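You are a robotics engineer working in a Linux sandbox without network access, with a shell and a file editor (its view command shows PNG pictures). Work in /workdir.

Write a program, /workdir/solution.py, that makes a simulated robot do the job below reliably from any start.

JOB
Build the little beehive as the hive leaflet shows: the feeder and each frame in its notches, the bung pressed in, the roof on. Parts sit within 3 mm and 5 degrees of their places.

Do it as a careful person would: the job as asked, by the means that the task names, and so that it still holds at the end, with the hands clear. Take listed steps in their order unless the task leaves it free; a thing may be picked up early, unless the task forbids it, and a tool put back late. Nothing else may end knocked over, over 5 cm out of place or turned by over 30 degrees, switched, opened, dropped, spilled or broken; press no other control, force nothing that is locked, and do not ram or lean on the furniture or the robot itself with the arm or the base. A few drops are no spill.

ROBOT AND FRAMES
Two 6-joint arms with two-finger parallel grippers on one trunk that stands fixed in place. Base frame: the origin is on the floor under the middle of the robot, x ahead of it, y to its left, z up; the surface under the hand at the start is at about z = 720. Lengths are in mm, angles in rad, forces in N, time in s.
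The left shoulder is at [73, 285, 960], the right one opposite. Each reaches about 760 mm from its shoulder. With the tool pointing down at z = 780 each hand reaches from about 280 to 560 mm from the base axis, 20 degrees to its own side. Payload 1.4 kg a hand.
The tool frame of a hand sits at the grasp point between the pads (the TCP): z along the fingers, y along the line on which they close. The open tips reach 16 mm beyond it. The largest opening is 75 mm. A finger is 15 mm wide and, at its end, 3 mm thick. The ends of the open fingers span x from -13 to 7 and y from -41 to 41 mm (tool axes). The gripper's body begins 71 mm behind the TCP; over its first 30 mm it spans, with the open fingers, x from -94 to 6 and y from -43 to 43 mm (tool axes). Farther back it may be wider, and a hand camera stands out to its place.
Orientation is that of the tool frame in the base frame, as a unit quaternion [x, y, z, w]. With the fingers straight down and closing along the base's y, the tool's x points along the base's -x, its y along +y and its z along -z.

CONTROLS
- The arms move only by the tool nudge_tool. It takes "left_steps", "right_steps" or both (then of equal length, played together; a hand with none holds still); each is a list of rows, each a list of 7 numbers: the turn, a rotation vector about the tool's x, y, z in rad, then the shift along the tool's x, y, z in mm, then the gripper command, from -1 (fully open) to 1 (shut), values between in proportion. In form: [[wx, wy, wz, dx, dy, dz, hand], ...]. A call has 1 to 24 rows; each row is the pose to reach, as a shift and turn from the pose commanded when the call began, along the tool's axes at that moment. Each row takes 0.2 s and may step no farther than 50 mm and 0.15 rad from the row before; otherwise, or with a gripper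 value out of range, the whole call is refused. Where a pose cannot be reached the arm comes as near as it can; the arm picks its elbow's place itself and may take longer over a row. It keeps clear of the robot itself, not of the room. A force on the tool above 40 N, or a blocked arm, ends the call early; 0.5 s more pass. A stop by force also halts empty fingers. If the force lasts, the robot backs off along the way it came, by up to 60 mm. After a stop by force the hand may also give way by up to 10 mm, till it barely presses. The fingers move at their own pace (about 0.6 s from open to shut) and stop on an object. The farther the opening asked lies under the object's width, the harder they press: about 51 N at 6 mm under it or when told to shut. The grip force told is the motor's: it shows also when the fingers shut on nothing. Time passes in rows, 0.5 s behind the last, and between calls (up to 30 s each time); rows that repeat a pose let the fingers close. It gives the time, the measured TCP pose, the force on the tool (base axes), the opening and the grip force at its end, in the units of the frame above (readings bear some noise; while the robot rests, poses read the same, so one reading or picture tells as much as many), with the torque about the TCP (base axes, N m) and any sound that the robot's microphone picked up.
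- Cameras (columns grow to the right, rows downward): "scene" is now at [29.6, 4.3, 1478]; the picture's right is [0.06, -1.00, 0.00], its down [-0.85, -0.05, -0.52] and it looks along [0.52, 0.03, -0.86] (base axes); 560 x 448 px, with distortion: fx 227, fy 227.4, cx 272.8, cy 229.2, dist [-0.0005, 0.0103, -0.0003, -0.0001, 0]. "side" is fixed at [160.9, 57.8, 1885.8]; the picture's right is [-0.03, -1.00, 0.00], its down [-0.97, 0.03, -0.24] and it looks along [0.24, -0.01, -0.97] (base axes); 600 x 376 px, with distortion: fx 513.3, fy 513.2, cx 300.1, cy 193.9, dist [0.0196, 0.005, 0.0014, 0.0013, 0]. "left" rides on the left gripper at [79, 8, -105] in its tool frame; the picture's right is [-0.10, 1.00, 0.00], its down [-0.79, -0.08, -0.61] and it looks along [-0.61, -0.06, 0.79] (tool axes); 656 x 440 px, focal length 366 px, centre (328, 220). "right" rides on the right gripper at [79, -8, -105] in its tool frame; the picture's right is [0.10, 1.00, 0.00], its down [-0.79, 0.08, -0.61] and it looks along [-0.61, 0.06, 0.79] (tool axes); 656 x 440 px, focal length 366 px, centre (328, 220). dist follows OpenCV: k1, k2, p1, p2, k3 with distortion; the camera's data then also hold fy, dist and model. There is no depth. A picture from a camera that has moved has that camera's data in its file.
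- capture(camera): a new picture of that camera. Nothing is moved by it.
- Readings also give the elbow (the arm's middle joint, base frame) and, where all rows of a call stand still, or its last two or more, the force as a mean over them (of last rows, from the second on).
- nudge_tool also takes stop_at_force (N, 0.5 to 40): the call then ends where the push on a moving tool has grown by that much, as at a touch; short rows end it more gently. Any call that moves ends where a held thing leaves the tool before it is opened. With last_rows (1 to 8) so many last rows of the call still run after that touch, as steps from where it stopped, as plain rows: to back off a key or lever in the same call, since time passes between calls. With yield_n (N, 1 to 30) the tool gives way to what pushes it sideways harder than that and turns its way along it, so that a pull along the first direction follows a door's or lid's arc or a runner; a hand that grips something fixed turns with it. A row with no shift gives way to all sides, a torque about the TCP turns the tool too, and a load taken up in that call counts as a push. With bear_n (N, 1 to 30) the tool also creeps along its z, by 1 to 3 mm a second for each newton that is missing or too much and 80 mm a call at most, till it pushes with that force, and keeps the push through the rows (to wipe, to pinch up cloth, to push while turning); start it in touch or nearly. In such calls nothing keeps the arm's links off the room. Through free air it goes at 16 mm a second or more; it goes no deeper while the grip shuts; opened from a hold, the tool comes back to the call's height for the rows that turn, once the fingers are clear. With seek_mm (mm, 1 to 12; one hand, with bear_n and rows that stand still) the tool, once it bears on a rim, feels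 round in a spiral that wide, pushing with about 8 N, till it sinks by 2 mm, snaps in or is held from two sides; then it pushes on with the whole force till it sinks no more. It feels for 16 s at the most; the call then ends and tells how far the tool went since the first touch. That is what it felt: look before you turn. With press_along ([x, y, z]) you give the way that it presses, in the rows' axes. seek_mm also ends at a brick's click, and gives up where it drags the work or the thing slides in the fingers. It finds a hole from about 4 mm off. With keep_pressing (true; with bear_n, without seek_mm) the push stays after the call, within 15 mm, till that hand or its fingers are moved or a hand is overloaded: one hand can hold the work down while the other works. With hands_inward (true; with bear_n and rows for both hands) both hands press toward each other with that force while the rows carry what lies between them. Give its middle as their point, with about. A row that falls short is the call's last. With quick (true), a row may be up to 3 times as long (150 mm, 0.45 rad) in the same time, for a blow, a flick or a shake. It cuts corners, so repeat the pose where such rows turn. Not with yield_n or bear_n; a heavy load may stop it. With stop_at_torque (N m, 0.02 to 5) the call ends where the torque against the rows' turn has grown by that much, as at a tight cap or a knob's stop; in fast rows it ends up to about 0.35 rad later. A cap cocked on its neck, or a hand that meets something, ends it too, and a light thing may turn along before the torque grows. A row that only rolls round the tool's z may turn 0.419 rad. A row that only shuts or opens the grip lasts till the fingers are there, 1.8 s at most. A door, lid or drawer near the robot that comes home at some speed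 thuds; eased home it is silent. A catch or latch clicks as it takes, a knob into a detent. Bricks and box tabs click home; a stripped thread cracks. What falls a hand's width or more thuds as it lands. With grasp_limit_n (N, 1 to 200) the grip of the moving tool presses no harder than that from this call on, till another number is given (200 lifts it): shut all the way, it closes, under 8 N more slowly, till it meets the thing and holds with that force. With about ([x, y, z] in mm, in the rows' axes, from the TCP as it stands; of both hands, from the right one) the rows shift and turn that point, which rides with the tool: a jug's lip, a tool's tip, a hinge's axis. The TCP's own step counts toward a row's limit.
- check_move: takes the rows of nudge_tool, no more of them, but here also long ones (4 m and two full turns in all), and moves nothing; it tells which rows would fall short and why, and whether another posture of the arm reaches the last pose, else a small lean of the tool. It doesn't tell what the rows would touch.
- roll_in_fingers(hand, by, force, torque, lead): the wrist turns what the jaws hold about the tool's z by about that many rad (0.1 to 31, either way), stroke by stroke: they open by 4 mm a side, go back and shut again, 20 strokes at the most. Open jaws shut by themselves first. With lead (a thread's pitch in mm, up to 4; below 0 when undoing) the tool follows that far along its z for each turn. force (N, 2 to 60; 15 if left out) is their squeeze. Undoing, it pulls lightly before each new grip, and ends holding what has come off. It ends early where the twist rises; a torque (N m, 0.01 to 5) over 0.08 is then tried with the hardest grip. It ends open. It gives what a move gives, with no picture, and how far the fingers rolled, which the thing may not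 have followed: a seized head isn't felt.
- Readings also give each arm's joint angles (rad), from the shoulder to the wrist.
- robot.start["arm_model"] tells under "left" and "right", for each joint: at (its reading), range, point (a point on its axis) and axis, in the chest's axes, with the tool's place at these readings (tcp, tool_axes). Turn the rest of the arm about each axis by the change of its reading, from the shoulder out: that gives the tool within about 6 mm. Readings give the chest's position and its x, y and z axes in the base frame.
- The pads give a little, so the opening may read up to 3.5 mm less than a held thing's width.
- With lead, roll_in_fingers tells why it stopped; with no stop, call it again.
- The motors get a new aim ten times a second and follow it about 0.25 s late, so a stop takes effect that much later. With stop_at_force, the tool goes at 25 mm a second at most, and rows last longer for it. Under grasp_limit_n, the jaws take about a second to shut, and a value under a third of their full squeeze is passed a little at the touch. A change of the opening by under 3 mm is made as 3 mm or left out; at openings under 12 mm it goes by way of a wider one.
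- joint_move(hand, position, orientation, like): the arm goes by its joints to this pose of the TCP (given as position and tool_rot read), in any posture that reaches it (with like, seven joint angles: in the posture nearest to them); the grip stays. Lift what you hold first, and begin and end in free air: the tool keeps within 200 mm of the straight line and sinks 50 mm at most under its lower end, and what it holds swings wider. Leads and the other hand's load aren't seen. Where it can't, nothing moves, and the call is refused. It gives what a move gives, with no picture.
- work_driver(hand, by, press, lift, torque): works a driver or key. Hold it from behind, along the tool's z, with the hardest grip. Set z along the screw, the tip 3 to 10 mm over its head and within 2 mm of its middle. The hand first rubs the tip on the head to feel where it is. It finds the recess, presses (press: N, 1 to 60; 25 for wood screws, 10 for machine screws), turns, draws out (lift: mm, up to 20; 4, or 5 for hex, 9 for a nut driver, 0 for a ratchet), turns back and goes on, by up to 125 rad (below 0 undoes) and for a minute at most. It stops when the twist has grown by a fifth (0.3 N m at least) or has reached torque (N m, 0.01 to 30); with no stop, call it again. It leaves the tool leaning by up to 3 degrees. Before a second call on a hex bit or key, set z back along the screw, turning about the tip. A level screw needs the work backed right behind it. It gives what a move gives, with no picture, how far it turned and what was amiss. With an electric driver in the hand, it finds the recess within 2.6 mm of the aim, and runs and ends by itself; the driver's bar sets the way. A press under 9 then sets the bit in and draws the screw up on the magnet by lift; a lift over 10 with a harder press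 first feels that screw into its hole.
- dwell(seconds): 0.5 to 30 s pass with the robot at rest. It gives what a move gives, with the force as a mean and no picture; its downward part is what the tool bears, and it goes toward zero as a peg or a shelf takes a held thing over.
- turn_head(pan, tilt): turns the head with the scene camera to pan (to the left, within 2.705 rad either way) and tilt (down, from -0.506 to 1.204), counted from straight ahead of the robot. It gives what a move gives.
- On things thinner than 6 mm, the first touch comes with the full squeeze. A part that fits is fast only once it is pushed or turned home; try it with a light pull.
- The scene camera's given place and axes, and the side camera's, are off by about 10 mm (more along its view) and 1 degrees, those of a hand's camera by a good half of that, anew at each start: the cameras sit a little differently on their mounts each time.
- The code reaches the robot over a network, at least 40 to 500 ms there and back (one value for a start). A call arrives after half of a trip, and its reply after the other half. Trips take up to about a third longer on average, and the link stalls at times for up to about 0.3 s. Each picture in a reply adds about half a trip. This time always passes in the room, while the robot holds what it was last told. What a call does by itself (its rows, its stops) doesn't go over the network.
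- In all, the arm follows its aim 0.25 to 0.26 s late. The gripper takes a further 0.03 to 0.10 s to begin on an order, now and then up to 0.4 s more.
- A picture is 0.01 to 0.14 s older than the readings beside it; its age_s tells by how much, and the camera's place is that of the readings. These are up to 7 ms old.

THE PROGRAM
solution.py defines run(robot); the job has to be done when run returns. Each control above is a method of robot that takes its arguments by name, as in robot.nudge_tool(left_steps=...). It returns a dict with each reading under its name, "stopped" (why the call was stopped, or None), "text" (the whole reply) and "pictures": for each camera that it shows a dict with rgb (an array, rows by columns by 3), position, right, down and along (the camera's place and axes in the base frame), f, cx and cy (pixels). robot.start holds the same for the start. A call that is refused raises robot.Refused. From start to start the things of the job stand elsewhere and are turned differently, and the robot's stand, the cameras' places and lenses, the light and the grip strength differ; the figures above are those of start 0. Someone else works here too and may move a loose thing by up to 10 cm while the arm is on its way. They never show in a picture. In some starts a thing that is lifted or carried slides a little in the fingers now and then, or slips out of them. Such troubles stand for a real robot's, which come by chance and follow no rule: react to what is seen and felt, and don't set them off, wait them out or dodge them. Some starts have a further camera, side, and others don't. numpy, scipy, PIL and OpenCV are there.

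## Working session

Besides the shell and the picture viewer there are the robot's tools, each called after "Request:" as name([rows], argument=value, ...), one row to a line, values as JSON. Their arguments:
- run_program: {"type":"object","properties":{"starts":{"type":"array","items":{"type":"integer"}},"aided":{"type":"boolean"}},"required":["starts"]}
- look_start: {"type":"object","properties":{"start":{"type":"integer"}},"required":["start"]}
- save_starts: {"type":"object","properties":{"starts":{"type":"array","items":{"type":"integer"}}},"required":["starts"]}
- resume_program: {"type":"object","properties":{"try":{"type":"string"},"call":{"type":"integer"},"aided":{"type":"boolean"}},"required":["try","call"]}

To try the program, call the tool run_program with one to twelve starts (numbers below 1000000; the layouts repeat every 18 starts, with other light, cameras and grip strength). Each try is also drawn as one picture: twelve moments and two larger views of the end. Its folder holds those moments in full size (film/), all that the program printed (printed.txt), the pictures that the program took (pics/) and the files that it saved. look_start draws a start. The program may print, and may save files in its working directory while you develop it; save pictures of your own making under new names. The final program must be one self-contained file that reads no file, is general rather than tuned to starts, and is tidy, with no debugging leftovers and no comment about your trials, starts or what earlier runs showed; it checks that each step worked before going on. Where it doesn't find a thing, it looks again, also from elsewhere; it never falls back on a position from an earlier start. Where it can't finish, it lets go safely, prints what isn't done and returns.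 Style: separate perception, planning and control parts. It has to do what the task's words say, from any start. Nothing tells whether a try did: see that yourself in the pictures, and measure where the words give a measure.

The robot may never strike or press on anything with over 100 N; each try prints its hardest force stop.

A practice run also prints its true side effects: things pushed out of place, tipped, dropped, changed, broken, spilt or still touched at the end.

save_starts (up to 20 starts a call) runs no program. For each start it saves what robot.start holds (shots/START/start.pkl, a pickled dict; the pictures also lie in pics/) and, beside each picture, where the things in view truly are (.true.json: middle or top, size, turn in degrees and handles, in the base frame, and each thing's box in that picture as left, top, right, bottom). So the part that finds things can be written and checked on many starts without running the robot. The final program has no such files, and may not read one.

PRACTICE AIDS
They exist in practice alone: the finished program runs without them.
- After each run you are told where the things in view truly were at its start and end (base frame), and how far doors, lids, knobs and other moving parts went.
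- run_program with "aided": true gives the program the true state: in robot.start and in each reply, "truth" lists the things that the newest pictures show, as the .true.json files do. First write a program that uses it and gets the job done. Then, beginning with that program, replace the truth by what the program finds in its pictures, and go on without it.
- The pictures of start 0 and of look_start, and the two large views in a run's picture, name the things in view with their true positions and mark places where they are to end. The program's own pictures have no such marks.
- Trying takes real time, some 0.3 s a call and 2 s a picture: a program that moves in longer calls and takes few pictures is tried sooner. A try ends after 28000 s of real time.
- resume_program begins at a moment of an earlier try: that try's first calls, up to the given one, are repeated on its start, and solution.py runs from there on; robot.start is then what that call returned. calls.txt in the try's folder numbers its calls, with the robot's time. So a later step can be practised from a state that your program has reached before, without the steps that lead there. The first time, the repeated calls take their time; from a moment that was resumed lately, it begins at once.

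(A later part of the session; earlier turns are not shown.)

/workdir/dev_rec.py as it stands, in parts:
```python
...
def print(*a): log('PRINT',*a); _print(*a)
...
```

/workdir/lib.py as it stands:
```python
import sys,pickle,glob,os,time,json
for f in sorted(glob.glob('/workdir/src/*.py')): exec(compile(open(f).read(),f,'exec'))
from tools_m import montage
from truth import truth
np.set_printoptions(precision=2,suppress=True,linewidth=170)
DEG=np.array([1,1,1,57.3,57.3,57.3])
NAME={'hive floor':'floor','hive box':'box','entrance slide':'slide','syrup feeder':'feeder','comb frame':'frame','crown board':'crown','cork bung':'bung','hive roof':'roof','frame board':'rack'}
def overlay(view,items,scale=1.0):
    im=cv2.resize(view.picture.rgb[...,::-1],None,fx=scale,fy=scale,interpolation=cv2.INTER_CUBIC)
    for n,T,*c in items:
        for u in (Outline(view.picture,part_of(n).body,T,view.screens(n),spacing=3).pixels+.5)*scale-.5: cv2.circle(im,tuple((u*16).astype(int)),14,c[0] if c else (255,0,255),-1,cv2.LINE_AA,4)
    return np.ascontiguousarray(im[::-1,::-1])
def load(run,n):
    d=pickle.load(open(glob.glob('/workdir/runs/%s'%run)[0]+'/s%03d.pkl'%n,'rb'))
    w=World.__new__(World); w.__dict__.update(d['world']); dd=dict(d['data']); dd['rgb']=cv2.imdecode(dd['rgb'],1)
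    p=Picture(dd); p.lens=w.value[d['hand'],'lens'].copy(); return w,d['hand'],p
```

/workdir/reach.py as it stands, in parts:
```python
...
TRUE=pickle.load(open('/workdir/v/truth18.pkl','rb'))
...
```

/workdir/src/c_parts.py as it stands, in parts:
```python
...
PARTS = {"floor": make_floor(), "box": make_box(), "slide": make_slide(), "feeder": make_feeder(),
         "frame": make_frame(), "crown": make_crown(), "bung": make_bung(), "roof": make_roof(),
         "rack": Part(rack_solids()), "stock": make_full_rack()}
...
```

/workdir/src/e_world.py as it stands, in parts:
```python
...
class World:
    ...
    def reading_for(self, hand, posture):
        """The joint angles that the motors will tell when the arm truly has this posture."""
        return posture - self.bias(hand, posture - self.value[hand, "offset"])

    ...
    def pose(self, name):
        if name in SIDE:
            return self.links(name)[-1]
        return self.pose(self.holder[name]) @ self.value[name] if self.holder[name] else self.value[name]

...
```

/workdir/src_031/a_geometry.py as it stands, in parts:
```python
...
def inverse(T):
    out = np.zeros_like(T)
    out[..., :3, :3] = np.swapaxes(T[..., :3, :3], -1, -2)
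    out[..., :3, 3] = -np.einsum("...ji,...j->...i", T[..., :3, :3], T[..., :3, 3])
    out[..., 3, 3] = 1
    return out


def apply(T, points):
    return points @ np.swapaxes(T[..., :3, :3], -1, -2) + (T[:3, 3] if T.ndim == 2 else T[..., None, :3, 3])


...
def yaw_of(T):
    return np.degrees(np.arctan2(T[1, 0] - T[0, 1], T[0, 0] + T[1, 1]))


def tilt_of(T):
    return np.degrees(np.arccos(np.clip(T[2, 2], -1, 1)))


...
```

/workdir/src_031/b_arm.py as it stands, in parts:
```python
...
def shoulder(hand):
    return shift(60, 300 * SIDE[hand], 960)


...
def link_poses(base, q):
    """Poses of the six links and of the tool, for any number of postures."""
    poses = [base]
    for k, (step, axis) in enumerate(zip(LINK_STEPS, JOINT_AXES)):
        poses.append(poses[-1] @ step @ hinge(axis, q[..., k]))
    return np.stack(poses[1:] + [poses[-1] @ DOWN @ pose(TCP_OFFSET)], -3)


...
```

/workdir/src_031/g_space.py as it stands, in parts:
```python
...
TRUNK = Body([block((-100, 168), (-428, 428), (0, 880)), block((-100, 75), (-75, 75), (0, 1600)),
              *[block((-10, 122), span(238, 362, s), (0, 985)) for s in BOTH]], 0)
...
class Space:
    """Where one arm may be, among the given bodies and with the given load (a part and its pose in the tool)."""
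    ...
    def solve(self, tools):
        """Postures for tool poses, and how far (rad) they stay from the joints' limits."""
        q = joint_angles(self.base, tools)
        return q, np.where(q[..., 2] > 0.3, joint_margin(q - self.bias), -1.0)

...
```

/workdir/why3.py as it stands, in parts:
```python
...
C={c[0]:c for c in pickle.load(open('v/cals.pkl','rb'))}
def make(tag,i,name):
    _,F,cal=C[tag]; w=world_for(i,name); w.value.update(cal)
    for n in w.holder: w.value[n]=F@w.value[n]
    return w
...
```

```bash
cd /workdir; cat src/n_job.py; cat mc.py why3.py; cat build.sh
```

```text
# ======================================================================================
# The job
# ======================================================================================

MOST_MISHAPS, MOST_STEPS = 6, 24


class Builder:
    def __init__(self, robot):
        self.world = World()
        self.arms, self.eyes = Arms(robot, self.world), Eyes(robot, self.world)
        self.scout = Scout(self.world, self.arms, self.eyes)
        self.handler = Handler(self.world, self.arms, self.eyes, self.scout)

    def advance(self, name):
        """Does the next thing that a part needs, from where it is now; tells if it is then fitted."""
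        world, seat = self.world, SEATS[name]
        if seat.proud and self.arms.snapped:
            return True
        if name not in world.holder:
            self.scout.find(name)
        if world.holder[name] not in SIDE and is_seated(world, name, 2.0):
            world.hand_to(name, seat.base, spread(0.2, 0.1))
            if self.inspect(name) and (not seat.proud or self.handler.press_in(name)):
                return True
        legs = plan_legs(world, name, self.handler.failed_grasps[name])
        if legs:
            self.carry(name, legs)
        elif world.holder[name] in SIDE:
            raise Adrift(f"the {name} cannot be brought to its place as it is held")
        else:
            self.handler.drag(name)
        return False

    def carry(self, name, legs):
        """Does the first thing on a part's way: takes it, passes it on, sets it down or puts it in its place."""
        world, handler = self.world, self.handler
        hand, grasp, start, end = legs[0]
        tools = np.array([start.T, end.T, end.clear]) @ grasp.T
        self.arms.make_way(OTHER[hand], np.vstack([tools, tools @ shift(z=-APPROACH)]))
        if world.holder[name] != hand:
            if handler.take(hand, name, grasp):
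                handler.lift(hand, start.clear[:3, 3] - start.T[:3, 3])
        elif len(legs) == 1:
            handler.install(hand, grasp, end)
        elif end.in_air:
            handler.go_to(hand, end.T @ grasp.T)
            handler.check_load(hand)
            if handler.take(legs[1].hand, name, legs[1].grasp):
                handler.check_load(legs[1].hand)
        else:
            handler.set_down(hand, grasp, end)

    def inspect(self, name):
        """Tells if a part is seen to sit in its place; in doubt, it is looked at from further places."""
        world, seat, middle = self.world, SEATS[name], middle_of(self.world, name)

        def look(hand):
            picture = self.eyes.shoot(hand)
            self.eyes.see_base(hand, picture, seat.base)
            seen = self.eyes.see(hand, picture, name, doubts=[[(name, doubt_about(part_of(name).body.middle, 4, 4))]])
            if seen and seat.loose and misfit(world, name)[1] < SEATED:
                world.take_fact(seat.base, name, seat.place, spread((50, 50, 0.3), (0.1, 0.1, 20)))
            return seen

        away = {hand: np.linalg.norm(world.pose(hand)[:3, 3] - middle) for hand in SIDE}
        seen, hand = [look(hand) for hand in SIDE if away[hand] < 300], min(SIDE, key=away.get)
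        for lean in (-0.5 * SIDE[hand], 0.5 * SIDE[hand]):
            unsure = seat.loose and world.sideways_doubt(seat.base, name) > 0.45
            if unsure or not any(seen) or not is_seated(world, name, -0.5):
                direction = (1, lean, -0.6 if name in ("box", "slide", "crown", "roof") else -2)
                self.scout.place_camera(hand, Wish.of(world, name, 170 + part_of(name).body.radius, direction))
                seen.append(look(hand))
        if not any(seen):
            self.scout.lose(name, fallen=True)
            raise Mishap(f"the {name} is not seen in its place")
        return is_seated(world, name)

    def put_away(self, hand):
        """Lays the held part down gently."""
        leg = plan_put_away(self.world, self.world.held(hand))
        if leg is None:
            raise Mishap(f"there is no room to lay the {self.world.held(hand)} down")
        self.arms.park(OTHER[hand])
        self.handler.set_down(hand, leg.grasp, leg.end)

    def recover(self, mishap):
        """Brings the beliefs in line with what went wrong, and the arms into free air."""
        world = self.world
        for hand in SIDE:
            world.strain(hand, False)
            if world.held(hand):
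                self.arms.fingers(hand, 0)
                if world.width[hand] < EMPTY:
                    self.scout.lose(world.held(hand), fallen=True)
            self.handler.get_clear(hand)
        free, busy = sorted(SIDE, key=lambda hand: bool(world.held(hand)))
        self.arms.park(free)
        if isinstance(mishap, Astray) or not world.held(busy):
            self.arms.park(busy)
        if isinstance(mishap, Astray):
            self.scout.find_hive(free)
        elif isinstance(mishap, Adrift) and world.held(busy):
            name = world.held(busy)
            self.put_away(busy)
            self.scout.lose(name)

    def keep_at(self, step):
        """Repeats a step till it tells that it is done, and recovers from its mishaps; tells if it got done."""
        mishaps, pending = 0, None
        for _ in range(MOST_STEPS):
            try:
                if pending:
                    self.recover(pending)
                pending = None
                if step():
                    return True
            except (Mishap, ArithmeticError, LookupError, ValueError) as mishap:
                print(f"Trouble: {mishap}.")
                mishaps, pending = mishaps + 1, mishap
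                if mishaps == MOST_MISHAPS:
                    break
        return False

    def fit(self, name):
        """Does one step of the leaflet; tells if it got done. A part that was pressed on may have shifted."""
        self.arms.snapped, seat = False, SEATS[name]
        fitted = self.keep_at(lambda: self.advance(name))
        if fitted and seat.proud:
            self.world.doubt(seat.base, spread((2, 2, 0), (0, 0, 1)))
            return self.fit(seat.base)
        return fitted

    def build(self):
        """Goes through the leaflet; gives the parts that were not fitted."""
        left = list(SEATS)
        if self.keep_at(self.scout.survey):
            while left and self.fit(left[0]):
                left.pop(0)
        return left

    def withdraw(self):
        """Lays down whatever is still held, and takes the hands clear."""
        for hand in SIDE:
            if self.world.held(hand):
                self.put_away(hand)
        for hand in SIDE:
            self.arms.park(hand)
        return True


def run(robot):
    builder = Builder(robot)
    left = builder.build()
    if not builder.keep_at(builder.withdraw):
        print("The hands could not be taken clear.")
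    print("Not fitted: " + ", ".join(left) + "." if left else "The hive is built.")
# mc.py n_calibrations [layouts] [parts] : is there a plan for every part, with the arm errors met in real runs?
from reach import *
if not os.path.exists('v/cals.pkl'):
    C=[]
    for r in sorted(glob.glob('runs/02[4-9]_start*')+glob.glob('runs/03[1-9]_start*')):
        n=len(glob.glob(r+'/s[0-9]*.pkl'))
        if n<70: continue
        d=pickle.load(open(r+'/s%03d.pkl'%n,'rb'))['world']; i=int(r.split('start')[1])%18
        F=d['value']['floor']@inverse(TRUE[i]['floor']); F=shift(*F[:2,3])@turn('z',yaw_of(F))
        C.append((r[5:],F,{k:v for k,v in d['value'].items() if isinstance(k,tuple) and k[1] in('offset','flex','base','mount')}))
    C.sort(key=lambda c:-sum((np.degrees(c[2][h,'offset'])**2).sum() for h in SIDE)); pickle.dump(C,open('v/cals.pkl','wb'))
C=pickle.load(open('v/cals.pkl','rb')); a,b=map(int,sys.argv[1].split(':'))
LAY=list(map(int,sys.argv[2].split(','))) if sys.argv[2:] and sys.argv[2]!='all' else range(18)
for tag,F,cal in C[a:b]:
    t0=time.time(); out=[]
    for i in LAY:
        for name in sys.argv[3:] or [n for n in SEATS if n not in('frame 2','frame 3','frame 4')]:
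            w=world_for(i,name); w.value.update(cal)
            for n in w.holder: w.value[n]=F@w.value[n]
            note=''
            for k in range(4):
                L=plan_legs(w,name)
                if L: break
                p=plan_drag(w,name)
                if not p: break
                d=p.shifts[-1]-(15*unit(p.shifts[-1]) if p.weight==TOUCH else 0); w.value[name]=pose(d)@w.value[name]; note+='%s%d'%('h' if p.weight==TOUCH else 't',np.linalg.norm(d))
            if not L or note or len(L)>2: out.append('%d %s %s%s'%(i,name,note,' x%d'%len(L) if L and len(L)>2 else '' if L else ' FAIL'))
    print(tag,'of',len(C),'%.0fs'%(time.time()-t0),'; '.join(out),flush=True)
# why3.py cal layout part [rows] : what limits the plan
from reach import *
C={c[0]:c for c in pickle.load(open('v/cals.pkl','rb'))}
def make(tag,i,name):
    _,F,cal=C[tag]; w=world_for(i,name); w.value.update(cal)
    for n in w.holder: w.value[n]=F@w.value[n]
    return w
def explain(w,name,top=5,stops=('start','goal')):
  part=part_of(name); seat=SEATS[name]
  B={n:[(part_of(n).body,w.pose(n))] for n in w.holder if n!=name}; B['trunk']=[(TRUNK,pose())]; B['table']=[(TABLE_TOP,pose())]; B['around']=[(SURROUNDINGS,w.pose('floor'))]
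  place=w.pose(seat.base)@seat.place
  for lab,T,Cl in (('start',w.pose(name),shift(z=free_height(part,w.pose(name),obstacles(w,[name])))@w.pose(name)),('goal',place,place@seat.hover)):
    if lab not in stops: continue
    print(lab,T[:3,3].round(),'yaw %d tilt %d'%(yaw_of(T),tilt_of(T)),Cl[:3,3].round()); rows=[]
    for h in SIDE:
        sp=Space(w,h,())
        for k,g in enumerate(part.grasps):
            q,m=sp.solve(np.array([T@g.T@shift(z=-d) for d in (0,10,22,36,APPROACH)]+[blend(T,Cl,t)@g.T for t in (.3,.6,1)]))
            if m[0]>-.1:
                c={n:Space(w,h,b).clearance(q,g.opening,8.).min() for n,b in B.items()}; c['self']=Space(w,h,[(part.body,T)]*(name!='bung')).clearance(q[:5],g.opening,8.).min()
                rows.append((min(min(c.values()),20*m.min()),h[0],k,g.width,m[[0,4,7]],(g.T@shift(z=8))[:3,3].round(),(T@g.T)[:3,2].round(2),{n:round(float(v),1) for n,v in c.items() if v<4}))
    for r in sorted(rows,key=lambda r:-r[0])[:top]: print('  ',*r[1:])
if __name__=='__main__':
    for job in sys.argv[1:]:
        tag,i,name,*top=job.split(','); w=make(tag,int(i),name); print('==',job,'floor',w.pose('floor')[:2,3].round()); explain(w,name,int(top[0]) if top else 4)
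        L=plan_legs(w,name); print(L and [(l.hand,l.grasp.width,l.end.in_air) for l in L])
#!/bin/bash
# build.sh [dev files...] : solution.py from src/ plus development tails
cd /workdir; { first=1; for f in src/*.py "$@"; do [ $first = 1 ] || printf '\n\n'; first=0; cat $f; done; } > solution.py; python -m py_compile solution.py && wc -l solution.py
```

```bash
cd /workdir; export OMP_NUM_THREADS=1 OPENBLAS_NUM_THREADS=1; cat reach.py | head -40; python why3.py 026_start40,13,feeder,8 026_start49,13,feeder,8 026_start49,12,bung,6 2>&1 | cut -c1-220
```

```text
from lib import *
TRUE=pickle.load(open('/workdir/v/truth18.pkl','rb'))
def world_for(i,name):
    P=TRUE[i]; w=World(); w.surveyed=True
    for h in SIDE: w.read(h,shift(270,300*SIDE[h],1100)@DOWN); w.width[h]=75.
    w.put('floor',P['floor'],spread(1,1)); w.put('rack',P['rack'],spread(1,1)); done=True
    for n,s in SEATS.items():
        if n==name: done=False
        T=w.pose(s.base)@s.place if done else P[n].copy()
        if not done and n not in FRAMES and T[2,3]<800: T[2,3]+=max(0,720-apply(T,part_of(n).body.corners)[:,2].min())
        w.put(n,T,spread(1,1))
    return w
def best(w,name,T,grasps,hands=SIDE,app=(0,15,35)):
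    out=[]; bodies=obstacles(w,[name]); G=np.array([g.T for g in grasps]); part=part_of(name)
    for h in hands:
        sp=Space(w,h,bodies+[(part.body,T)]*(name!='bung')); q,m=sp.solve(T@G); m=np.minimum(m,sp.solve(shift(z=25)@T@G)[1])
        for k in np.argsort(-m):
            if m[k]<0: break
            g=grasps[k]; c=sp.clearance(sp.solve(np.array([T@g.T@shift(z=-d) for d in app]))[0],g.opening,8.).min()
            if c>1: out.append((h[0],round(float(m[k]),2),g.tag,round(float(c),1)))
            if len(out)>=(3 if h=='left' else 6): break
    return out
def fam(tip,across,down,width,pitches,shifts,room,roll=0,yaw=0):
    out=[]
    for p in pitches:
        for s in shifts:
            for g in pinches(tip,across,down,width,(p,),(s,),room):
                c=np.array(tip,float)-8*np.array(down); al=np.cross(across,down)
                M=pose(c)@from_twist(np.r_[0,0,0,np.radians(yaw)*np.array(down)])@from_twist(np.r_[0,0,0,np.radians(roll)*al])@pose(-c)
                g.T=pose(-np.array(down)*abs(np.sin(np.radians(roll)))*(width/2+room-3))@M@g.T; g.tag=(p,s,roll,yaw); out.append(g)
    return out
if __name__=='__main__':
  for i in range(18):
    w=world_for(i,'roof'); T=w.pose('roof'); S=w.pose('box')@SEATS['roof'].place
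    G=fam((0,0,48),X,-UP,14.2,range(-35,91,5),(0,12,-12,22,-22,30,-30,36,-36),10)
    print(i,'roof',T[:3,3].round(),'yaw %d'%yaw_of(T),'floor',S[:2,3].round(),'\n   pick',best(w,'roof',T,G)[:2],'\n   place',best(w,'roof',S,G)[:4])
== 026_start40,13,feeder,8 floor [427.  41.]
start [ 204. -280.  790.] yaw -76 tilt 0 [ 204. -280.  810.]
   r 4 18 [0.41 0.54 0.45] [34.  0. -0.] [-0.04  0.17 -0.98] {'trunk': -0.1}
   r 2 18 [0.37 0.51 0.41] [20.  0. -0.] [-0.04  0.17 -0.98] {'trunk': -3.3}
   r 9 18 [0.33 0.46 0.37] [34.  0. -1.] [ 0.  0. -1.] {'trunk': -3.6}
   r 66 18 [-0.05 -0.19 -0.05] [20.  0.  0.] [-0.11  0.49 -0.87] {'trunk': -3.6}
   r 63 18 [ 0.08 -0.02  0.08] [34.  0.  0.] [-0.08  0.33 -0.94] {'trunk': -5.0}
   r 7 18 [0.3  0.44 0.35] [20.  0. -1.] [ 0.  0. -1.] {'trunk': -6.8}
   r 14 18 [0.27 0.41 0.32] [34.  0. -0.] [ 0.04 -0.17 -0.98] {'trunk': -7.1}
   r 65 18 [ 0.07 -0.09  0.07] [0. 0. 0.] [-0.11  0.49 -0.87] {'trunk': -7.4}
goal [424. -44. 842.] yaw -1 tilt 0 [424. -44. 940.]
   r 15 18 [0.86 0.7  0.5 ] [-0.  0.  0.] [ 0.34 -0.01 -0.94] {'box': 3.6}
   r 18 18 [0.9  0.72 0.53] [-34.   0.   0.] [ 0.34 -0.01 -0.94] {'box': 3.6}
   r 19 18 [0.8  0.65 0.43] [34.  0.  0.] [ 0.34 -0.01 -0.94] {'box': 3.6}
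   l 18 18 [0.58 0.43 0.2 ] [-34.   0.   0.] [ 0.34 -0.01 -0.94] {'box': 3.6}
   r 11 18 [0.66 0.49 0.3 ] [-20.   0.  -0.] [ 0.17 -0.01 -0.98] {'box': 3.6}
   r 12 18 [0.58 0.41 0.19] [20.  0. -0.] [ 0.17 -0.01 -0.98] {'box': 3.6}
   r 10 18 [0.62 0.45 0.25] [ 0.  0. -0.] [ 0.17 -0.01 -0.98] {'box': 3.6}
   r 16 18 [0.88 0.71 0.52] [-20.   0.   0.] [ 0.34 -0.01 -0.94] {'box': 3.6}
None
== 026_start49,13,feeder,8 floor [406.  41.]
start [ 186. -281.  790.] yaw -76 tilt 0 [ 186. -281.  875.]
   r 63 18 [-0.07 -0.19 -0.07] [34.  0.  0.] [-0.08  0.33 -0.94] {'trunk': -17.3}
   r 4 18 [0.36 0.5  0.56] [34.  0. -0.] [-0.04  0.17 -0.98] {'trunk': -17.5}
   r 61 18 [ 0.03 -0.1   0.03] [20.  0.  0.] [-0.08  0.33 -0.94] {'trunk': -20.4}
   r 2 18 [0.33 0.47 0.54] [20.  0. -0.] [-0.04  0.17 -0.98] {'trunk': -20.8}
   r 65 18 [-0.08 -0.26 -0.08] [0. 0. 0.] [-0.12  0.49 -0.87] {'trunk': -21.0}
   r 9 18 [0.28 0.43 0.52] [34.  0. -1.] [ 0.  0. -1.] {'trunk': -21.1}
   r 12 18 [0.22 0.37 0.49] [20.  0. -0.] [ 0.04 -0.17 -0.98] {'trunk': -21.6}
   r 14 18 [0.23 0.38 0.49] [34.  0. -0.] [ 0.04 -0.17 -0.98] {'trunk': -21.6}
goal [404. -44. 842.] yaw -1 tilt 0 [404. -44. 940.]
   l 16 18 [0.68 0.53 0.3 ] [-20.   0.   0.] [ 0.34 -0.01 -0.94] {'box': 3.6}
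   l 15 18 [0.56 0.5  0.18] [-0.  0.  0.] [ 0.34 -0.01 -0.94] {'box': 3.6}
   l 18 18 [0.7  0.54 0.34] [-34.   0.   0.] [ 0.34 -0.01 -0.94] {'box': 3.6}
   r 8 18 [0.56 0.37 0.19] [-34.   0.  -1.] [ 0.  0. -1.] {'box': 3.6}
   r 12 18 [0.66 0.49 0.28] [20.  0. -0.] [ 0.17 -0.   -0.98] {'box': 3.6}
   r 13 18 [0.76 0.58 0.4 ] [-34.   0.  -0.] [ 0.17 -0.   -0.98] {'box': 3.6}
   r 19 18 [0.87 0.72 0.51] [34.  0.  0.] [ 0.34 -0.01 -0.94] {'box': 3.6}
   r 10 18 [0.7  0.53 0.34] [ 0.  0. -0.] [ 0.17 -0.   -0.98] {'box': 3.6}
None
== 026_start49,12,bung,6 floor [406.  41.]
start [ 192. -405.  720.] yaw -167 tilt 0 [ 192. -405.  740.]
   r 154 31.5 [0.82 0.7  0.82] [ 0.  0. 20.] [-0.45  0.02 -0.89] {'rack': -2.0, 'trunk': -5.1}
   r 112 31.5 [0.87 0.64 0.8 ] [ 0.  0. 20.] [-0.31  0.33 -0.89] {'rack': 1.8, 'trunk': -5.2}
   r 7 31.5 [0.75 0.75 0.75] [ 0.  0. 20.] [-0.44 -0.1  -0.89] {'trunk': -5.5}
   r 140 31.5 [0.87 0.66 0.82] [ 0.  0. 20.] [-0.43  0.14 -0.89] {'rack': -2.6, 'trunk': -5.6}
   r 126 31.5 [0.87 0.64 0.8 ] [ 0.  0. 20.] [-0.38  0.24 -0.89] {'rack': -2.3, 'trunk': -5.7}
   r 98 31.5 [0.87 0.66 0.82] [ 0.  0. 20.] [-0.21  0.4  -0.89] {'rack': 3.9, 'trunk': -4.0, 'around': -9.2}
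goal [405. -41. 856.] yaw -1 tilt 0 [405. -41. 890.]
   l 124 31.5 [1.16 1.1  1.16] [ 0. -0. 20.] [ 0.34 -0.62 -0.71] {'crown': 3.5}
   r 59 31.5 [0.87 0.71 0.75] [-0. -0. 20.] [ 0.18  0.29 -0.94] {'crown': 3.5}
   l 95 31.5 [0.85 0.69 0.73] [ 0.  0. 20.] [-0.01 -0.57 -0.82] {'crown': 3.5}
   r 74 31.5 [1.03 0.98 1.03] [ 0.  0. 20.] [ 0.16  0.55 -0.82] {'crown': 3.5}
   r 75 31.5 [0.9  0.85 0.9 ] [ 0.  0. 20.] [ 0.2   0.68 -0.71] {'crown': 3.5}
   r 88 31.5 [0.91 0.79 0.85] [ 0.  0. 20.] [ 0.01  0.57 -0.82] {'crown': 3.5}
None
```

Request:
look_start(start=13)

```text
t: 0.0
left_position: [272.5, 29.6, 953.0]
left_tool_rot: [0.002, 1.0, -0.001, 0.004]
left_force: [0.0, 0.2, -0.1]
left_wrist_torque: [-0.01, 0.04, 0.04]
left_width: 75.1
left_grasp_force: 0.1
left_joint angles: [0.815, 0.386, 0.0, 1.468, 1.281, 1.574, 0.812]
left_elbow: [141.9, 213.1, 1205.0]
right_position: [313.4, -309.5, 952.3]
right_tool_rot: [-0.003, 1.0, 0.003, 0.007]
right_force: [-0.4, -0.1, 0.3]
right_wrist_torque: [0.02, -0.01, 0.01]
right_width: 75.1
right_grasp_force: 0.1
right_joint angles: [-0.033, 0.091, 0.0, 1.84, 1.199, 1.566, -0.042]
right_elbow: [103.9, -300.9, 1223.0]
chest position: [-0.1, -0.1, 960.2]
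chest axes: [[1.0, 0.0, 0.0], [0.0, 1.0, 0.0], [0.0, 0.0, 1.0]]
head pan, tilt: [0.077, 1.124]
pictures: runs/032_start13/pics/000_scene.png, runs/032_start13/pics/000_right.png, runs/032_start13/pics/000_left.png, runs/032_start13/pics/000_side.png
```

View /workdir/runs/032_start13/pics/000_side.png

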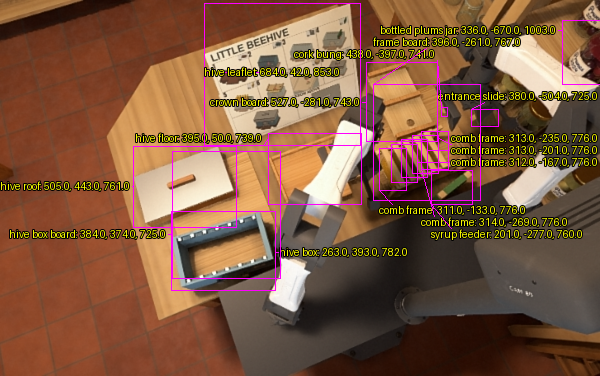

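```bash
cd /workdir; cat src/e_world.py; cat dev_probe.py
```

```text
# ======================================================================================
# Perception II: one Kalman filter over the arms' errors and the places of all parts
# ======================================================================================

SLOP = np.radians(0.12)
FLEX = np.array([0, 0.001, 0.001, 0.008, 0.018, 0.008])
STRAIN = np.diag(np.radians([0.2, 0.2, 0.2, 0.7, 1.0, 0.7]) ** 2)


def spread(mm, degrees):
    """Covariance of a twist; each of the two may be one number or three."""
    return np.diag(np.r_[np.broadcast_to(mm, 3), np.radians(np.broadcast_to(degrees, 3))] ** 2.0)


def doubt_about(centre, mm, degrees):
    """Covariance of a part that may have shifted, and turned about a point or pose given in its own axes."""
    A = adjoint(centre if centre.ndim == 2 else pose(centre))
    return A @ spread(mm, degrees) @ A.T


ARM_ERRORS = {"offset": np.diag(np.radians([1.5, 1.5, 2, 2, 2, 2]) ** 2),
              "flex": np.diag([0, 0.002, 0.002, 0.009, 0.009, 0.012]) ** 2,
              "slop": np.eye(6) * SLOP ** 2,
              "strain": np.zeros((6, 6)),
              "base": spread(7, 0.7),
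              "mount": spread(4.5, 0.7),
              "lens": np.diag([0.003, 2.5, 2.5, 0.008]) ** 2}


def chain(a, b):
    """Product of two poses, each with the Jacobian of its twist."""
    return a[0] @ b[0], adjoint(inverse(b[0])) @ a[1] + b[1]


def seen_from(a, b):
    return chain((inverse(a[0]), -adjoint(a[0]) @ a[1]), b)


class World:
    """What is believed of the arms and parts. A part's pose is kept in the axes of the hand or part that holds it."""

    def __init__(self):
        self.value, self.rows, self.P = {}, {}, np.zeros((0, 0))
        self.holder, self.reading, self.told, self.width = {}, {}, {}, {}
        self.load = {hand: (0.0, FINGERTIP) for hand in SIDE}
        self.surveyed = False
        for hand in SIDE:
            for key, covariance in ARM_ERRORS.items():
                usual = {"base": shoulder(hand), "mount": CAMERA_MOUNT[hand], "flex": FLEX}
                self._set((hand, key), usual.get(key, np.zeros(len(covariance))), covariance)

    def _set(self, key, value, covariance, J=None):
        """Gives a key a new value: a function of the state so far (J), plus fresh uncertainty."""
        size = len(covariance)
        J = np.zeros((size, len(self.P))) if J is None else J
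        if key not in self.rows:
            self.rows[key] = slice(len(self.P), len(self.P) + size)
            self.P, J = np.pad(self.P, (0, size)), np.pad(J, ((0, 0), (0, size)))
        rows, cross = self.rows[key], J @ self.P
        self.P[rows], self.P[:, rows] = cross, cross.T
        self.P[rows, rows] = cross @ J.T + covariance
        self.value[key] = value

    def _own(self, key):
        return self.value[key], np.eye(len(self.P))[self.rows[key]]

    # ---- the arms

    def read(self, hand, tool):
        """Takes in the tool pose that the motors tell."""
        q = joint_angles(shoulder(hand), tool)
        kept = np.exp(-np.sum((q - self.reading.get(hand, q)) ** 2) / 0.6 ** 2)
        slop, J = self._own((hand, "slop"))
        self._set((hand, "slop"), kept * slop, (1 - kept ** 2) * ARM_ERRORS["slop"], kept * J)
        self.reading[hand] = q

    def strain(self, hand, touching):
        """While a hand presses on something, its joints bend further by an unknown amount."""
        self._set((hand, "strain"), np.zeros(6), STRAIN * touching)

    def held(self, hand):
        return next((name for name, holder in self.holder.items() if holder == hand), None)

    def bear(self, hand, weight):
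        """Notes how much weight (kg) bears on a hand: at the middle of its part, or else on its fingertips."""
        name = self.held(hand)
        self.load[hand] = (weight, apply(self.value[name], part_of(name).body.middle) if name else FINGERTIP)

    def _torques(self, hand, q):
        return gravity_torques(link_poses(shoulder(hand), q), *self.load[hand])

    def bias(self, hand, q):
        """How far the true joint angles lie from those read."""
        return (self.value[hand, "offset"] + self.value[hand, "slop"] + self.value[hand, "strain"]
                + self.value[hand, "flex"] * self._torques(hand, q))

    def links(self, hand):
        return link_poses(self.value[hand, "base"], self.posture(hand))

    def tool(self, hand):
        base, J = self._own((hand, "base"))
        links = self.links(hand)
        back = inverse(links[-1])
        J = adjoint(back @ base) @ J
        turns = np.array([adjoint(back @ link)[:, 3 + axis] for link, axis in zip(links, JOINT_AXES)]).T
        for key in ("offset", "slop", "strain"):
            J[:, self.rows[hand, key]] = turns
        J[:, self.rows[hand, "flex"]] = turns * self._torques(hand, self.reading[hand])
        return links[-1], J

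    def camera(self, hand):
        return chain(self.tool(hand), self._own((hand, "mount")))

    def reading_for(self, hand, posture):
        """The joint angles that the motors will tell when the arm truly has this posture."""
        return posture - self.bias(hand, posture - self.value[hand, "offset"])

    # ---- the parts

    def frame(self, name):
        """Pose and Jacobian of a part, or of a hand's tool."""
        if name in SIDE:
            return self.tool(name)
        holder = self.holder[name]
        return chain(self.frame(holder), self._own(name)) if holder else self._own(name)

    def pose(self, name):
        if name in SIDE:
            return self.links(name)[-1]
        return self.pose(self.holder[name]) @ self.value[name] if self.holder[name] else self.value[name]

    def posture(self, hand):
        return self.reading[hand] + self.bias(hand, self.reading[hand])

    def put(self, name, T, covariance, on=None, holder=None):
        """Believes a part to have the pose T, in the room or relative to another frame."""
        place = (T, np.zeros((6, len(self.P))))
        place = chain(self.frame(on), place) if on else place
        place = seen_from(self.frame(holder), place) if holder else place
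        self._set(name, place[0], covariance, place[1])
        self.holder[name] = holder

    def hand_to(self, name, holder, covariance):
        self.put(name, pose(), covariance, on=name, holder=holder)

    def root(self, name):
        """The part at the bottom of the pile that this one belongs to."""
        holder = self.holder[name]
        return name if holder is None or holder in SIDE else self.root(holder)

    def pile(self, name):
        """A part and all that it carries."""
        return [name] + [above for other, holder in self.holder.items() if holder == name for above in self.pile(other)]

    def doubt(self, key, covariance):
        self.P[self.rows[key], self.rows[key]] += covariance

    def forget(self, name):
        self.holder.pop(name, None)

    def relative(self, a, b):
        """Pose of b in a, and its covariance."""
        T, J = seen_from(self.frame(a), self.frame(b))
        return T, J @ self.P @ J.T

    def sideways_doubt(self, a, b):
        """By how much (mm) the place of b on a may be wrong."""
        return np.sqrt(np.linalg.eigvalsh(self.relative(a, b)[1][:2, :2]).max())

    def in_camera(self, hand, name, doubts=()):
        """Pose of a part in a camera, and its covariance with some further doubts (keys with covariances)."""
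        T, J = seen_from(self.camera(hand), self.frame(name))
        more = sum(J[:, self.rows[key]] @ covariance @ J[:, self.rows[key]].T for key, covariance in doubts)
        return T, J @ self.P @ J.T + more + spread(0.2, 0.05)

    # ---- measurements

    def _update(self, measure, information, pull):
        """Iterated update; measure() gives the measurement's offset from the belief, and its Jacobian."""
        prior, step = dict(self.value), np.zeros(len(self.P))
        for _ in range(3):
            offset, H = measure()
            gain = self.P @ H.T @ np.linalg.inv(np.eye(len(H)) + information @ H @ self.P @ H.T)
            step = gain @ (pull + information @ (offset + H @ step))
            for key, value in prior.items():
                change = step[self.rows[key]]
                self.value[key] = value @ from_twist(change) if value.ndim == 2 else value + change
        self.P = self.P - gain @ information @ H @ self.P
        self.P = (self.P + self.P.T) / 2

    def take_match(self, hand, name, match, lens):
        """Learns from a fit in a picture; the worse it fits, the less it is trusted."""
        def measure():
            T, J = seen_from(self.camera(hand), self.frame(name))
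            now, lens_J = self._own((hand, "lens"))
            return np.r_[to_twist(inverse(T) @ match.T), lens - now], np.vstack([J, lens_J])

        noise = np.pad(spread(0.15, 0.05) + match.rivalry, (0, 4))
        soften = np.linalg.inv(np.eye(10) * np.exp(12 * max(0.85 - match.score, 0)) + match.information @ noise)
        self._update(measure, soften @ match.information, soften @ match.pull)

    def take_fact(self, a, b, T, covariance):
        """Learns that b has the pose T in a."""
        def measure():
            now, J = seen_from(self.frame(a), self.frame(b))
            return to_twist(inverse(now) @ T), J

        self._update(measure, np.linalg.inv(covariance), np.zeros(6))
import pickle
def run(robot):
    b=Builder(robot); w=b.world; rng=np.random.default_rng(1); out=[]
    for h in SIDE: b.arms.park(h)
    for hand in ('right','left'):
        s=SIDE[hand]
        T0=shift(300,340*s,1000)@DOWN
        q=joint_angles(shoulder(hand),T0)
        b.arms.go(hand,q); cmd=b.arms.aim[hand]
        n=0
        while n<(330 if hand=='right' else 120):
            R=turn('z',rng.uniform(-130,130))@turn('y',rng.uniform(-55,45))@turn('x',rng.uniform(-40,40))@DOWN
            T=shift(rng.uniform(170,300),s*rng.uniform(150,520),rng.uniform(735,860))@R
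            A=shift(90,0,130)@T
            qs=joint_angles(shoulder(hand),np.array([blend(cmd,A,.5),A,blend(A,T,.5),T]))
            if joint_margin(qs).min()<.08: continue
            sp=Space(w,hand,[(TRUNK,pose())]); c=sp.clearance(qs,75,80.)
            if not -25<c[-1]<45 or c[:2].min()<40: continue
            rows=[[*map(float,v[3:]),*map(float,v[:3]),-1.0] for v in (to_twist(inverse(cmd)@P) for P in (A,T))]
            try: r=robot.check_move(**{hand+'_steps':rows})
            except robot.Refused as e: r={'text':'REFUSED '+str(e)}
            out.append((hand,A,T,c[-1],r['text'])); n+=1
            if len(out)<6: print(c[-1].round(),r)
        b.arms.park(hand)
    pickle.dump(out,open('probe.pkl','wb'))
```

```bash
cd /workdir; export OMP_NUM_THREADS=1 OPENBLAS_NUM_THREADS=1; cat > t_.py <<'E'
from why3 import *
T=TRUE[13]['feeder']; B=TRUE[12]['bung']
g=PARTS['feeder'].grasps[4]
for tag,(_,F,cal) in C.items():
    G=cal['right','base']@inverse(shoulder('right'))
    w=make(tag,13,'feeder'); sp=Space(w,'right',[(TRUNK,pose())]); q=sp.solve(F@T@g.T)[0]
    told=link_poses(shoulder('right'),w.reading_for('right',q))[-1]
    root=np.array([0,0,-70.])
    print(tag,'believed',((F@T)[:3,3]-T[:3,3]).round(),'rel base',((inverse(G)@F@T)[:3,3]-T[:3,3]).round(),((inverse(G)@F@B)[:3,3]-B[:3,3]).round(),'told root',(apply(told,root)-apply(T@g.T,root)).round(), 'base',(cal['right','base'][:3,3]-shoulder('right')[:3,3]).round())
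E
python t_.py
```

```text
031_start94 believed [ 9. -7.  0.] rel base [-1. -8. -1.] [-4. -8. -0.] told root [ 8. -7. -1.] base [ 7.  1. -2.]
029_start58 believed [ 6. -5.  0.] rel base [-4. -6.  0.] [-8. -6.  0.] told root [ 3. -4. -1.] base [ 8.  1. -2.]
026_start40 believed [ 3. -3.  0.] rel base [-6. -4. -1.] [-10.  -5.  -0.] told root [ 2. -4. -2.] base [ 7.  2. -1.]
026_start49 believed [-15.  -4.   0.] rel base [-22.   0.   4.] [-25.   0.   4.] told root [-11.  -7.   0.] base [ 5. -3. -6.]
024_start29 believed [7. 1. 0.] rel base [13. -9.  5.] [15. -9.  5.] told root [13. -2.  7.] base [-7. 10. -6.]
029_start60 believed [-83.  57.   0.] rel base [-90.  57.   8.] [-107.   57.    8.] told root [-79.  53.   6.] base [ 3.  2. -9.]
024_start18 believed [9. 7. 0.] rel base [11.  7. -4.] [13.  8. -5.] told root [ 7.  3. -2.] base [-5. -1.  2.]
031_start96 believed [-15.  -6.   0.] rel base [-23.  -5.   5.] [-27.  -5.   4.] told root [ -4. -11.   3.] base [ 6.  1. -6.]
031_start107 believed [ 7. -4.  0.] rel base [ 5. -8.  1.] [ 5. -8.  1.] told root [ 7. -6.  1.] base [ 1.  3. -2.]
029_start71 believed [ 6. -3.  0.] rel base [ 7. -7.  4.] [ 6. -7.  4.] told root [ 6. -2.  3.] base [-1.  3. -5.]
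026_start53 believed [ 6. -4.  0.] rel base [ 3. -3. -1.] [ 2. -3. -1.] told root [ 2.  0. -1.] base [2. 0. 0.]
031_start100 believed [-2. -0. -0.] rel base [-7.  2.  1.] [-8.  2.  1.] told root [-4. -2. -2.] base [ 2. -2. -2.]
024_start34 believed [13.  2.  0.] rel base [12. -0. -1.] [12. -0. -1.] told root [7. 2. 4.] base [-2.  0. -1.]
029_start62 believed [-11.   1.  -0.] rel base [-16.   2.   3.] [-19.   2.   3.] told root [-5. -0.  3.] base [ 2. -2. -5.]
026_start37 believed [-12.  -0.   0.] rel base [-14.  -2.   3.] [-16.  -1.   3.] told root [-0. -7.  2.] base [-0.  2. -5.]
024_start20 believed [ 41. -16.   0.] rel base [ 39. -23.   8.] [ 45. -23.   8.] told root [ 40. -18.   2.] base [ 2.  8. -9.]
024_start23 believed [-6.  2.  0.] rel base [-11.   2.  -1.] [-15.   1.  -1.] told root [-2. -2. -1.] base [ 1.  1. -2.]
026_start48 believed [-19.   9.  -0.] rel base [-21.  11.  -0.] [-23.  10.  -0.] told root [-21.  12.   1.] base [-1. -2. -2.]
029_start66 believed [ 6.  0. -0.] rel base [ 6. -2. -1.] [ 7. -2. -0.] told root [ 6. -1. -0.] base [-2.  0. -1.]
024_start21 believed [ 1.  3. -0.] rel base [-3.  5.  2.] [-4.  5.  2.] told root [-4.  2. -0.] base [ 1. -2. -4.]
031_start102 believed [-3.  1.  0.] rel base [-1. -1. -0.] [-1. -1.  0.] told root [-2.  1.  1.] base [-4.  1. -2.]
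031_start105 believed [3. 1. 0.] rel base [ 2.  1. -1.] [-0.  1. -1.] told root [4. 2. 4.] base [-2. -1. -2.]
```

```bash
cd /workdir; cat src/k_eyes.py
```

```text
# ======================================================================================
# Perception IV: pictures from the hand cameras, and what they tell of known parts
# ======================================================================================

FAIR_FIT, GOOD_FIT, SURE_FIT = 0.55, 0.7, 0.78
LANDMARKS = ("floor", "box", "roof", "stock", "rack")


def arm_doubt(hand):
    """The doubt that what was learnt of an arm is wrong."""
    return [((hand, key), 0.3 * ARM_ERRORS[key]) for key in ("offset", "base")]


class Eyes:
    def __init__(self, robot, world):
        self.robot, self.world = robot, world
        self.told_shifts = {hand: [] for hand in SIDE}

    def shoot(self, hand):
        """Takes a picture. Its camera's told place gives a steadier reading of the arm than the last move did."""
        picture = Picture(self.robot.capture(camera=hand)["pictures"][hand])
        tool, shifts = picture.told_pose @ inverse(CAMERA_MOUNT[hand]), self.told_shifts[hand]
        shifts.append(to_twist(inverse(tool) @ self.world.told[hand]))
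        self.world.read(hand, tool @ from_twist(np.median(shifts, 0)))
        picture.lens = self.world.value[hand, "lens"].copy()
        return picture

    def see_fingers(self, hand, picture):
        """Learns how the camera sits on its hand."""
        match = fit_body(picture, finger_outline(round(self.world.width[hand], 1)), *self.world.in_camera(hand, hand))
        if match.score > 0.65:
            self.world.take_match(hand, hand, match, picture.lens)

    def see(self, hand, picture, name, need=FAIR_FIT, doubts=()):
        """Fits a part where it is believed to be; tells if it is there, or None where too little of it shows.

        While it fits poorly, ever greater doubts are tried; one that brings a clearly better fit is kept."""
        world, body = self.world, part_of(name).body
        screens = View(world, hand, picture).screens(name)
        best, needed = fit_body(picture, body, *world.in_camera(hand, name), screens), ()
        if best.count < 20:
            return None
        for doubt in doubts:
            if best.score < SURE_FIT:
                match = fit_body(picture, body, *world.in_camera(hand, name, doubt), screens)
                if match.count > 0.6 * best.count and match.score - 6 / match.count > max(best.score, need) + 0.04:
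                    best, needed = match, doubt
        if best.score > need:
            for key, covariance in needed:
                world.doubt(key, covariance)
            world.take_match(hand, name, best, picture.lens)
        return bool(best.score > need)

    def see_held(self, hand, picture, name):
        """Fits a held part, which may have slid between the pads or swung about them."""
        grip = inverse(self.world.value[name])
        little, *more = ([(name, doubt_about(grip, (mm, 0.2 * mm, mm), (0.15 * degrees, degrees, 0.15 * degrees)))]
                         for mm, degrees in ((1, 1.5), (4, 6), (10, 20)))
        self.world.doubt(*little[0])
        if self.world.holder[name] != hand:
            more.insert(1, more[0] + arm_doubt(hand))
        return self.see(hand, picture, name, 0.5, more)

    def is_turned_round(self, hand, picture, name):
        """Whether a held part clearly shows in a pose that only looks like the one believed; it is then believed so."""
        world, part = self.world, part_of(name)
        view, doubt, turns = View(world, hand, picture), doubt_about(part.body.middle, 3, 2), [pose(), *part.lookalikes]
        weights = [Sighting(name, world.pose(name) @ T, doubt).add(view).weight for T in turns]
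        turned = max(weights) > weights[0] + 22
        if turned:
            world.put(name, turns[np.argmax(weights)], doubt, on=name, holder=world.holder[name])
        return turned

    def see_base(self, hand, picture, name):
        """Fits a part of the hive; the crown lies loose on the box, and the floor on the table."""
        loose = name if name == "crown" else "floor"
        self.world.doubt(loose, spread((0.3, 0.3, 0), (0, 0, 0.1)))
        return self.see(hand, picture, name, FAIR_FIT, [[(loose, spread((4, 4, 0), (0, 0, 1.5)))] + arm_doubt(hand)])

    def see_landmark(self, hand, picture, but=()):
        """Pins the camera's pose down by the large resting part that shows best."""
        view, world = View(self.world, hand, picture), self.world
        sizes = {name: len(Outline(picture, part_of(name).body, view.back @ world.pose(name), view.screens(name)))
                 for name in LANDMARKS if name in world.holder and name not in but and world.holder[name] not in SIDE}
        for name in sorted(sizes, key=sizes.get, reverse=True)[:2]:
            if sizes[name] > 80 and self.see(hand, picture, name, 0.62, [arm_doubt(hand)] * (sizes[name] > 200)):
                break

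    def spot(self, hand, picture, name, zone, need, without=()):
        """Finds a large, level part in one picture, however little is known of the camera's pose."""
        world, known = self.world, name in self.world.holder
        rest = shift(z=world.pose(name)[2, 3] if known else TABLE if name == "floor" else BOARD)
        rests = [shift(z=error) @ rest for error in (15, 0, -15, -30, -45)]
        sightings = search([View(world, hand, picture, without)], name, rests, *zone)
        sightings = [s for s in sightings if not known or gap(s.T, world.pose(name))[1] < 45]
        if not sightings or sightings[0].rating < need:
            return False
        best = sightings[0]
        if not picture.inside(picture.project(apply(best.match.T, part_of(name).body.corners))).mean() > 0.8:
            return False
        if not known:
            level = shift(*best.T[:2, 3]) @ turn("z", yaw_of(best.T)) @ rest
            world.put(name, level, spread((60, 60, 0.3), (0.1, 0.1, 10)))
        elif without:
            world.doubt(world.root(name), spread((60, 60, 0), (0, 0, 15)))
        world.take_match(hand, name, best.match, picture.lens)
        return True
```

```bash
cd /workdir; export OMP_NUM_THREADS=1 OPENBLAS_NUM_THREADS=1; python why3.py 024_start29,6,feeder,8 026_start49,15,slide,4 2>&1 | cut -c1-220; python - <<'E'
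from why3 import *
for i in (6,15): print(i,{n:(T[:3,3].round().tolist(),round(yaw_of(T)),round(tilt_of(T))) for n,T in TRUE[i].items() if 'frame' not in n})
for i in range(18): T=TRUE[i]['feeder']; print(i,T[:3,3].round(),round(yaw_of(T)),round(tilt_of(T)),end='; ')
E
```

```text
== 024_start29,6,feeder,8 floor [563.  59.]
start [ 644. -172.  800.] yaw -32 tilt 0 [ 644. -172.  820.]
   r 27 18 [ 0.03  0.17 -0.01] [20.  0.  0.] [ 0.54 -0.35 -0.77] {}
   r 23 18 [0.06 0.12 0.02] [-34.   0.   0.] [ 0.42 -0.27 -0.87] {'box': -3.6}
   r 25 18 [0.16 0.28 0.12] [0. 0. 0.] [ 0.54 -0.35 -0.77] {'box': -5.9}
   l 38 18 [0.15 0.62 0.14] [-34.   0.  -1.] [ 0.73 -0.47 -0.5 ] {'box': -10.2}
   r 38 18 [0.66 0.61 0.66] [-34.   0.  -1.] [ 0.73 -0.47 -0.5 ] {'box': -10.2}
   r 33 18 [0.64 0.76 0.61] [-34.   0.   0.] [ 0.64 -0.41 -0.64] {'box': -10.9}
   r 34 18 [0.24 0.44 0.22] [34.  0.  0.] [ 0.64 -0.41 -0.64] {'rack': -11.6, 'box': -7.4, 'frame 1': -3.7}
   l 40 18 [0.05 0.59 0.06] [ 0.  0. -1.] [ 0.79 -0.51 -0.34] {'floor': -11.6, 'rack': -2.3, 'box': -13.4}
goal [565. -26. 842.] yaw 1 tilt 0 [565. -26. 940.]
   r 23 18 [0.48 0.54 0.11] [-34.   0.   0.] [ 0.5   0.01 -0.87] {'box': 2.9}
   r 25 18 [0.59 0.76 0.25] [0. 0. 0.] [ 0.64  0.01 -0.77] {'box': 1.8}
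   r 26 18 [0.76 0.92 0.4 ] [-20.   0.   0.] [ 0.64  0.01 -0.77] {'box': 1.8}
   r 28 18 [0.88 1.03 0.51] [-34.   0.   0.] [ 0.64  0.01 -0.77] {'box': 1.8}
   l 26 18 [0.44 0.57 0.1 ] [-20.   0.   0.] [ 0.64  0.01 -0.77] {'box': 1.8}
   l 28 18 [0.54 0.66 0.2 ] [-34.   0.   0.] [ 0.64  0.01 -0.77] {'box': 1.8}
   r 27 18 [0.42 0.59 0.09] [20.  0.  0.] [ 0.64  0.01 -0.77] {'box': 1.8}
   l 31 18 [0.8  0.88 0.48] [-20.   0.   0.] [ 0.77  0.02 -0.64] {'box': 0.4}
None
== 026_start49,15,slide,4 floor [455. -10.]
start [ 299. -353.  729.] yaw 14 tilt 80 [ 299. -353.  829.]
   r 46 66 [0.58 0.63 0.73] [ 5.  0. 20.] [ 0.08  0.02 -1.  ] {'rack': -14.3, 'frame 3': -15.6, 'frame 4': -7.9, 'frame 5': -7.9, 'trunk': -4.4}
   r 30 66 [0.62 0.66 0.77] [ 7.  0. 12.] [ 0.08  0.02 -1.  ] {'rack': -17.9, 'frame 3': -14.9, 'frame 4': -6.9, 'frame 5': -8.0, 'trunk': 3.7}
   r 62 66 [0.55 0.6  0.71] [ 3.  0. 28.] [ 0.08  0.02 -1.  ] {'rack': -18.7, 'frame 3': -14.9, 'frame 4': -8.1, 'frame 5': -8.5, 'trunk': -12.4}
   r 29 66 [0.87 0.85 0.69] [ 6.  0. 12.] [-0.17 -0.04 -0.98] {'rack': -13.7, 'frame 3': -17.7, 'frame 4': -18.9, 'frame 5': -16.5}
goal [384.  -9. 750.] yaw -1 tilt 0 [368.  -8. 810.]
   r 18 18 [1.04 0.91 0.87] [-18.   0.  67.] [ 0.42 -0.01 -0.91] {'box': 2.9}
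   l 18 18 [0.98 0.82 0.78] [-18.   0.  67.] [ 0.42 -0.01 -0.91] {'box': 2.9}
   r 0 18 [1.01 0.96 0.96] [-15.   0.  66.] [ 0.5  -0.01 -0.87] {'box': 2.2, 'self': 3.4}
   l 0 18 [1.05 0.92 0.88] [-15.   0.  66.] [ 0.5  -0.01 -0.87] {'box': 2.2, 'self': 3.4}
None
6 {'bung': ([488.0, -326.0, 730.0], -153, 0), 'crown': ([656.0, -378.0, 730.0], 18, 0), 'slide': ([391.0, -358.0, 720.0], 11, 71), 'box': ([452.0, 398.0, 730.0], -5, 0), 'floor': ([564.0, 50.0, 720.0], 0, 0), 'roof': ([634.0, 383.0, 730.0], -5, 0), 'feeder': ([639.0, -183.0, 800.0], -34, 0), 'rack': ([465.0, -230.0, 730.0], 1, 0), 'stock': ([465.0, -230.0, 730.0], 1, 0)}
15 {'bung': ([382.0, -414.0, 730.0], -15, 0), 'crown': ([547.0, -315.0, 730.0], -178, 0), 'slide': ([316.0, -346.0, 729.0], 16, 80), 'box': ([330.0, 328.0, 730.0], 1, 0), 'floor': ([464.0, 0.0, 720.0], 0, 0), 'roof': ([533.0, 395.0, 729.0], -5, 0), 'feeder': ([352.0, -548.0, 732.0], -144, 90), 'rack': ([357.0, -294.0, 730.0], 9, 0), 'stock': ([357.0, -294.0, 730.0], 9, 0)}
0 [ 429. -413.  800.] 36 0; 1 [ 480. -453.  800.] -153 0; 2 [ 458. -455.  790.] -10 0; 3 [ 332. -299.  806.] -1 0; 4 [ 442. -301.  806.] 1 0; 5 [ 540. -517.  796.] -86 0; 6 [ 639. -183.  800.] -34 0; 7 [ 496. -513.  790.] -150 0; 8 [ 461. -318.  806.] 2 0; 9 [ 416. -481.  790.] -20 0; 10 [ 299. -429.  790.] -108 0; 11 [ 283. -154.  790.] -136 0; 12 [ 308. -310.  806.] 0 0; 13 [ 201. -277.  790.] -75 0; 14 [ 399. -542.  790.] -82 0; 15 [ 352. -548.  732.] -144 90; 16 [ 257. -227.  790.] 97 0; 17 [ 389. -170.  790.] -88 0; 
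```

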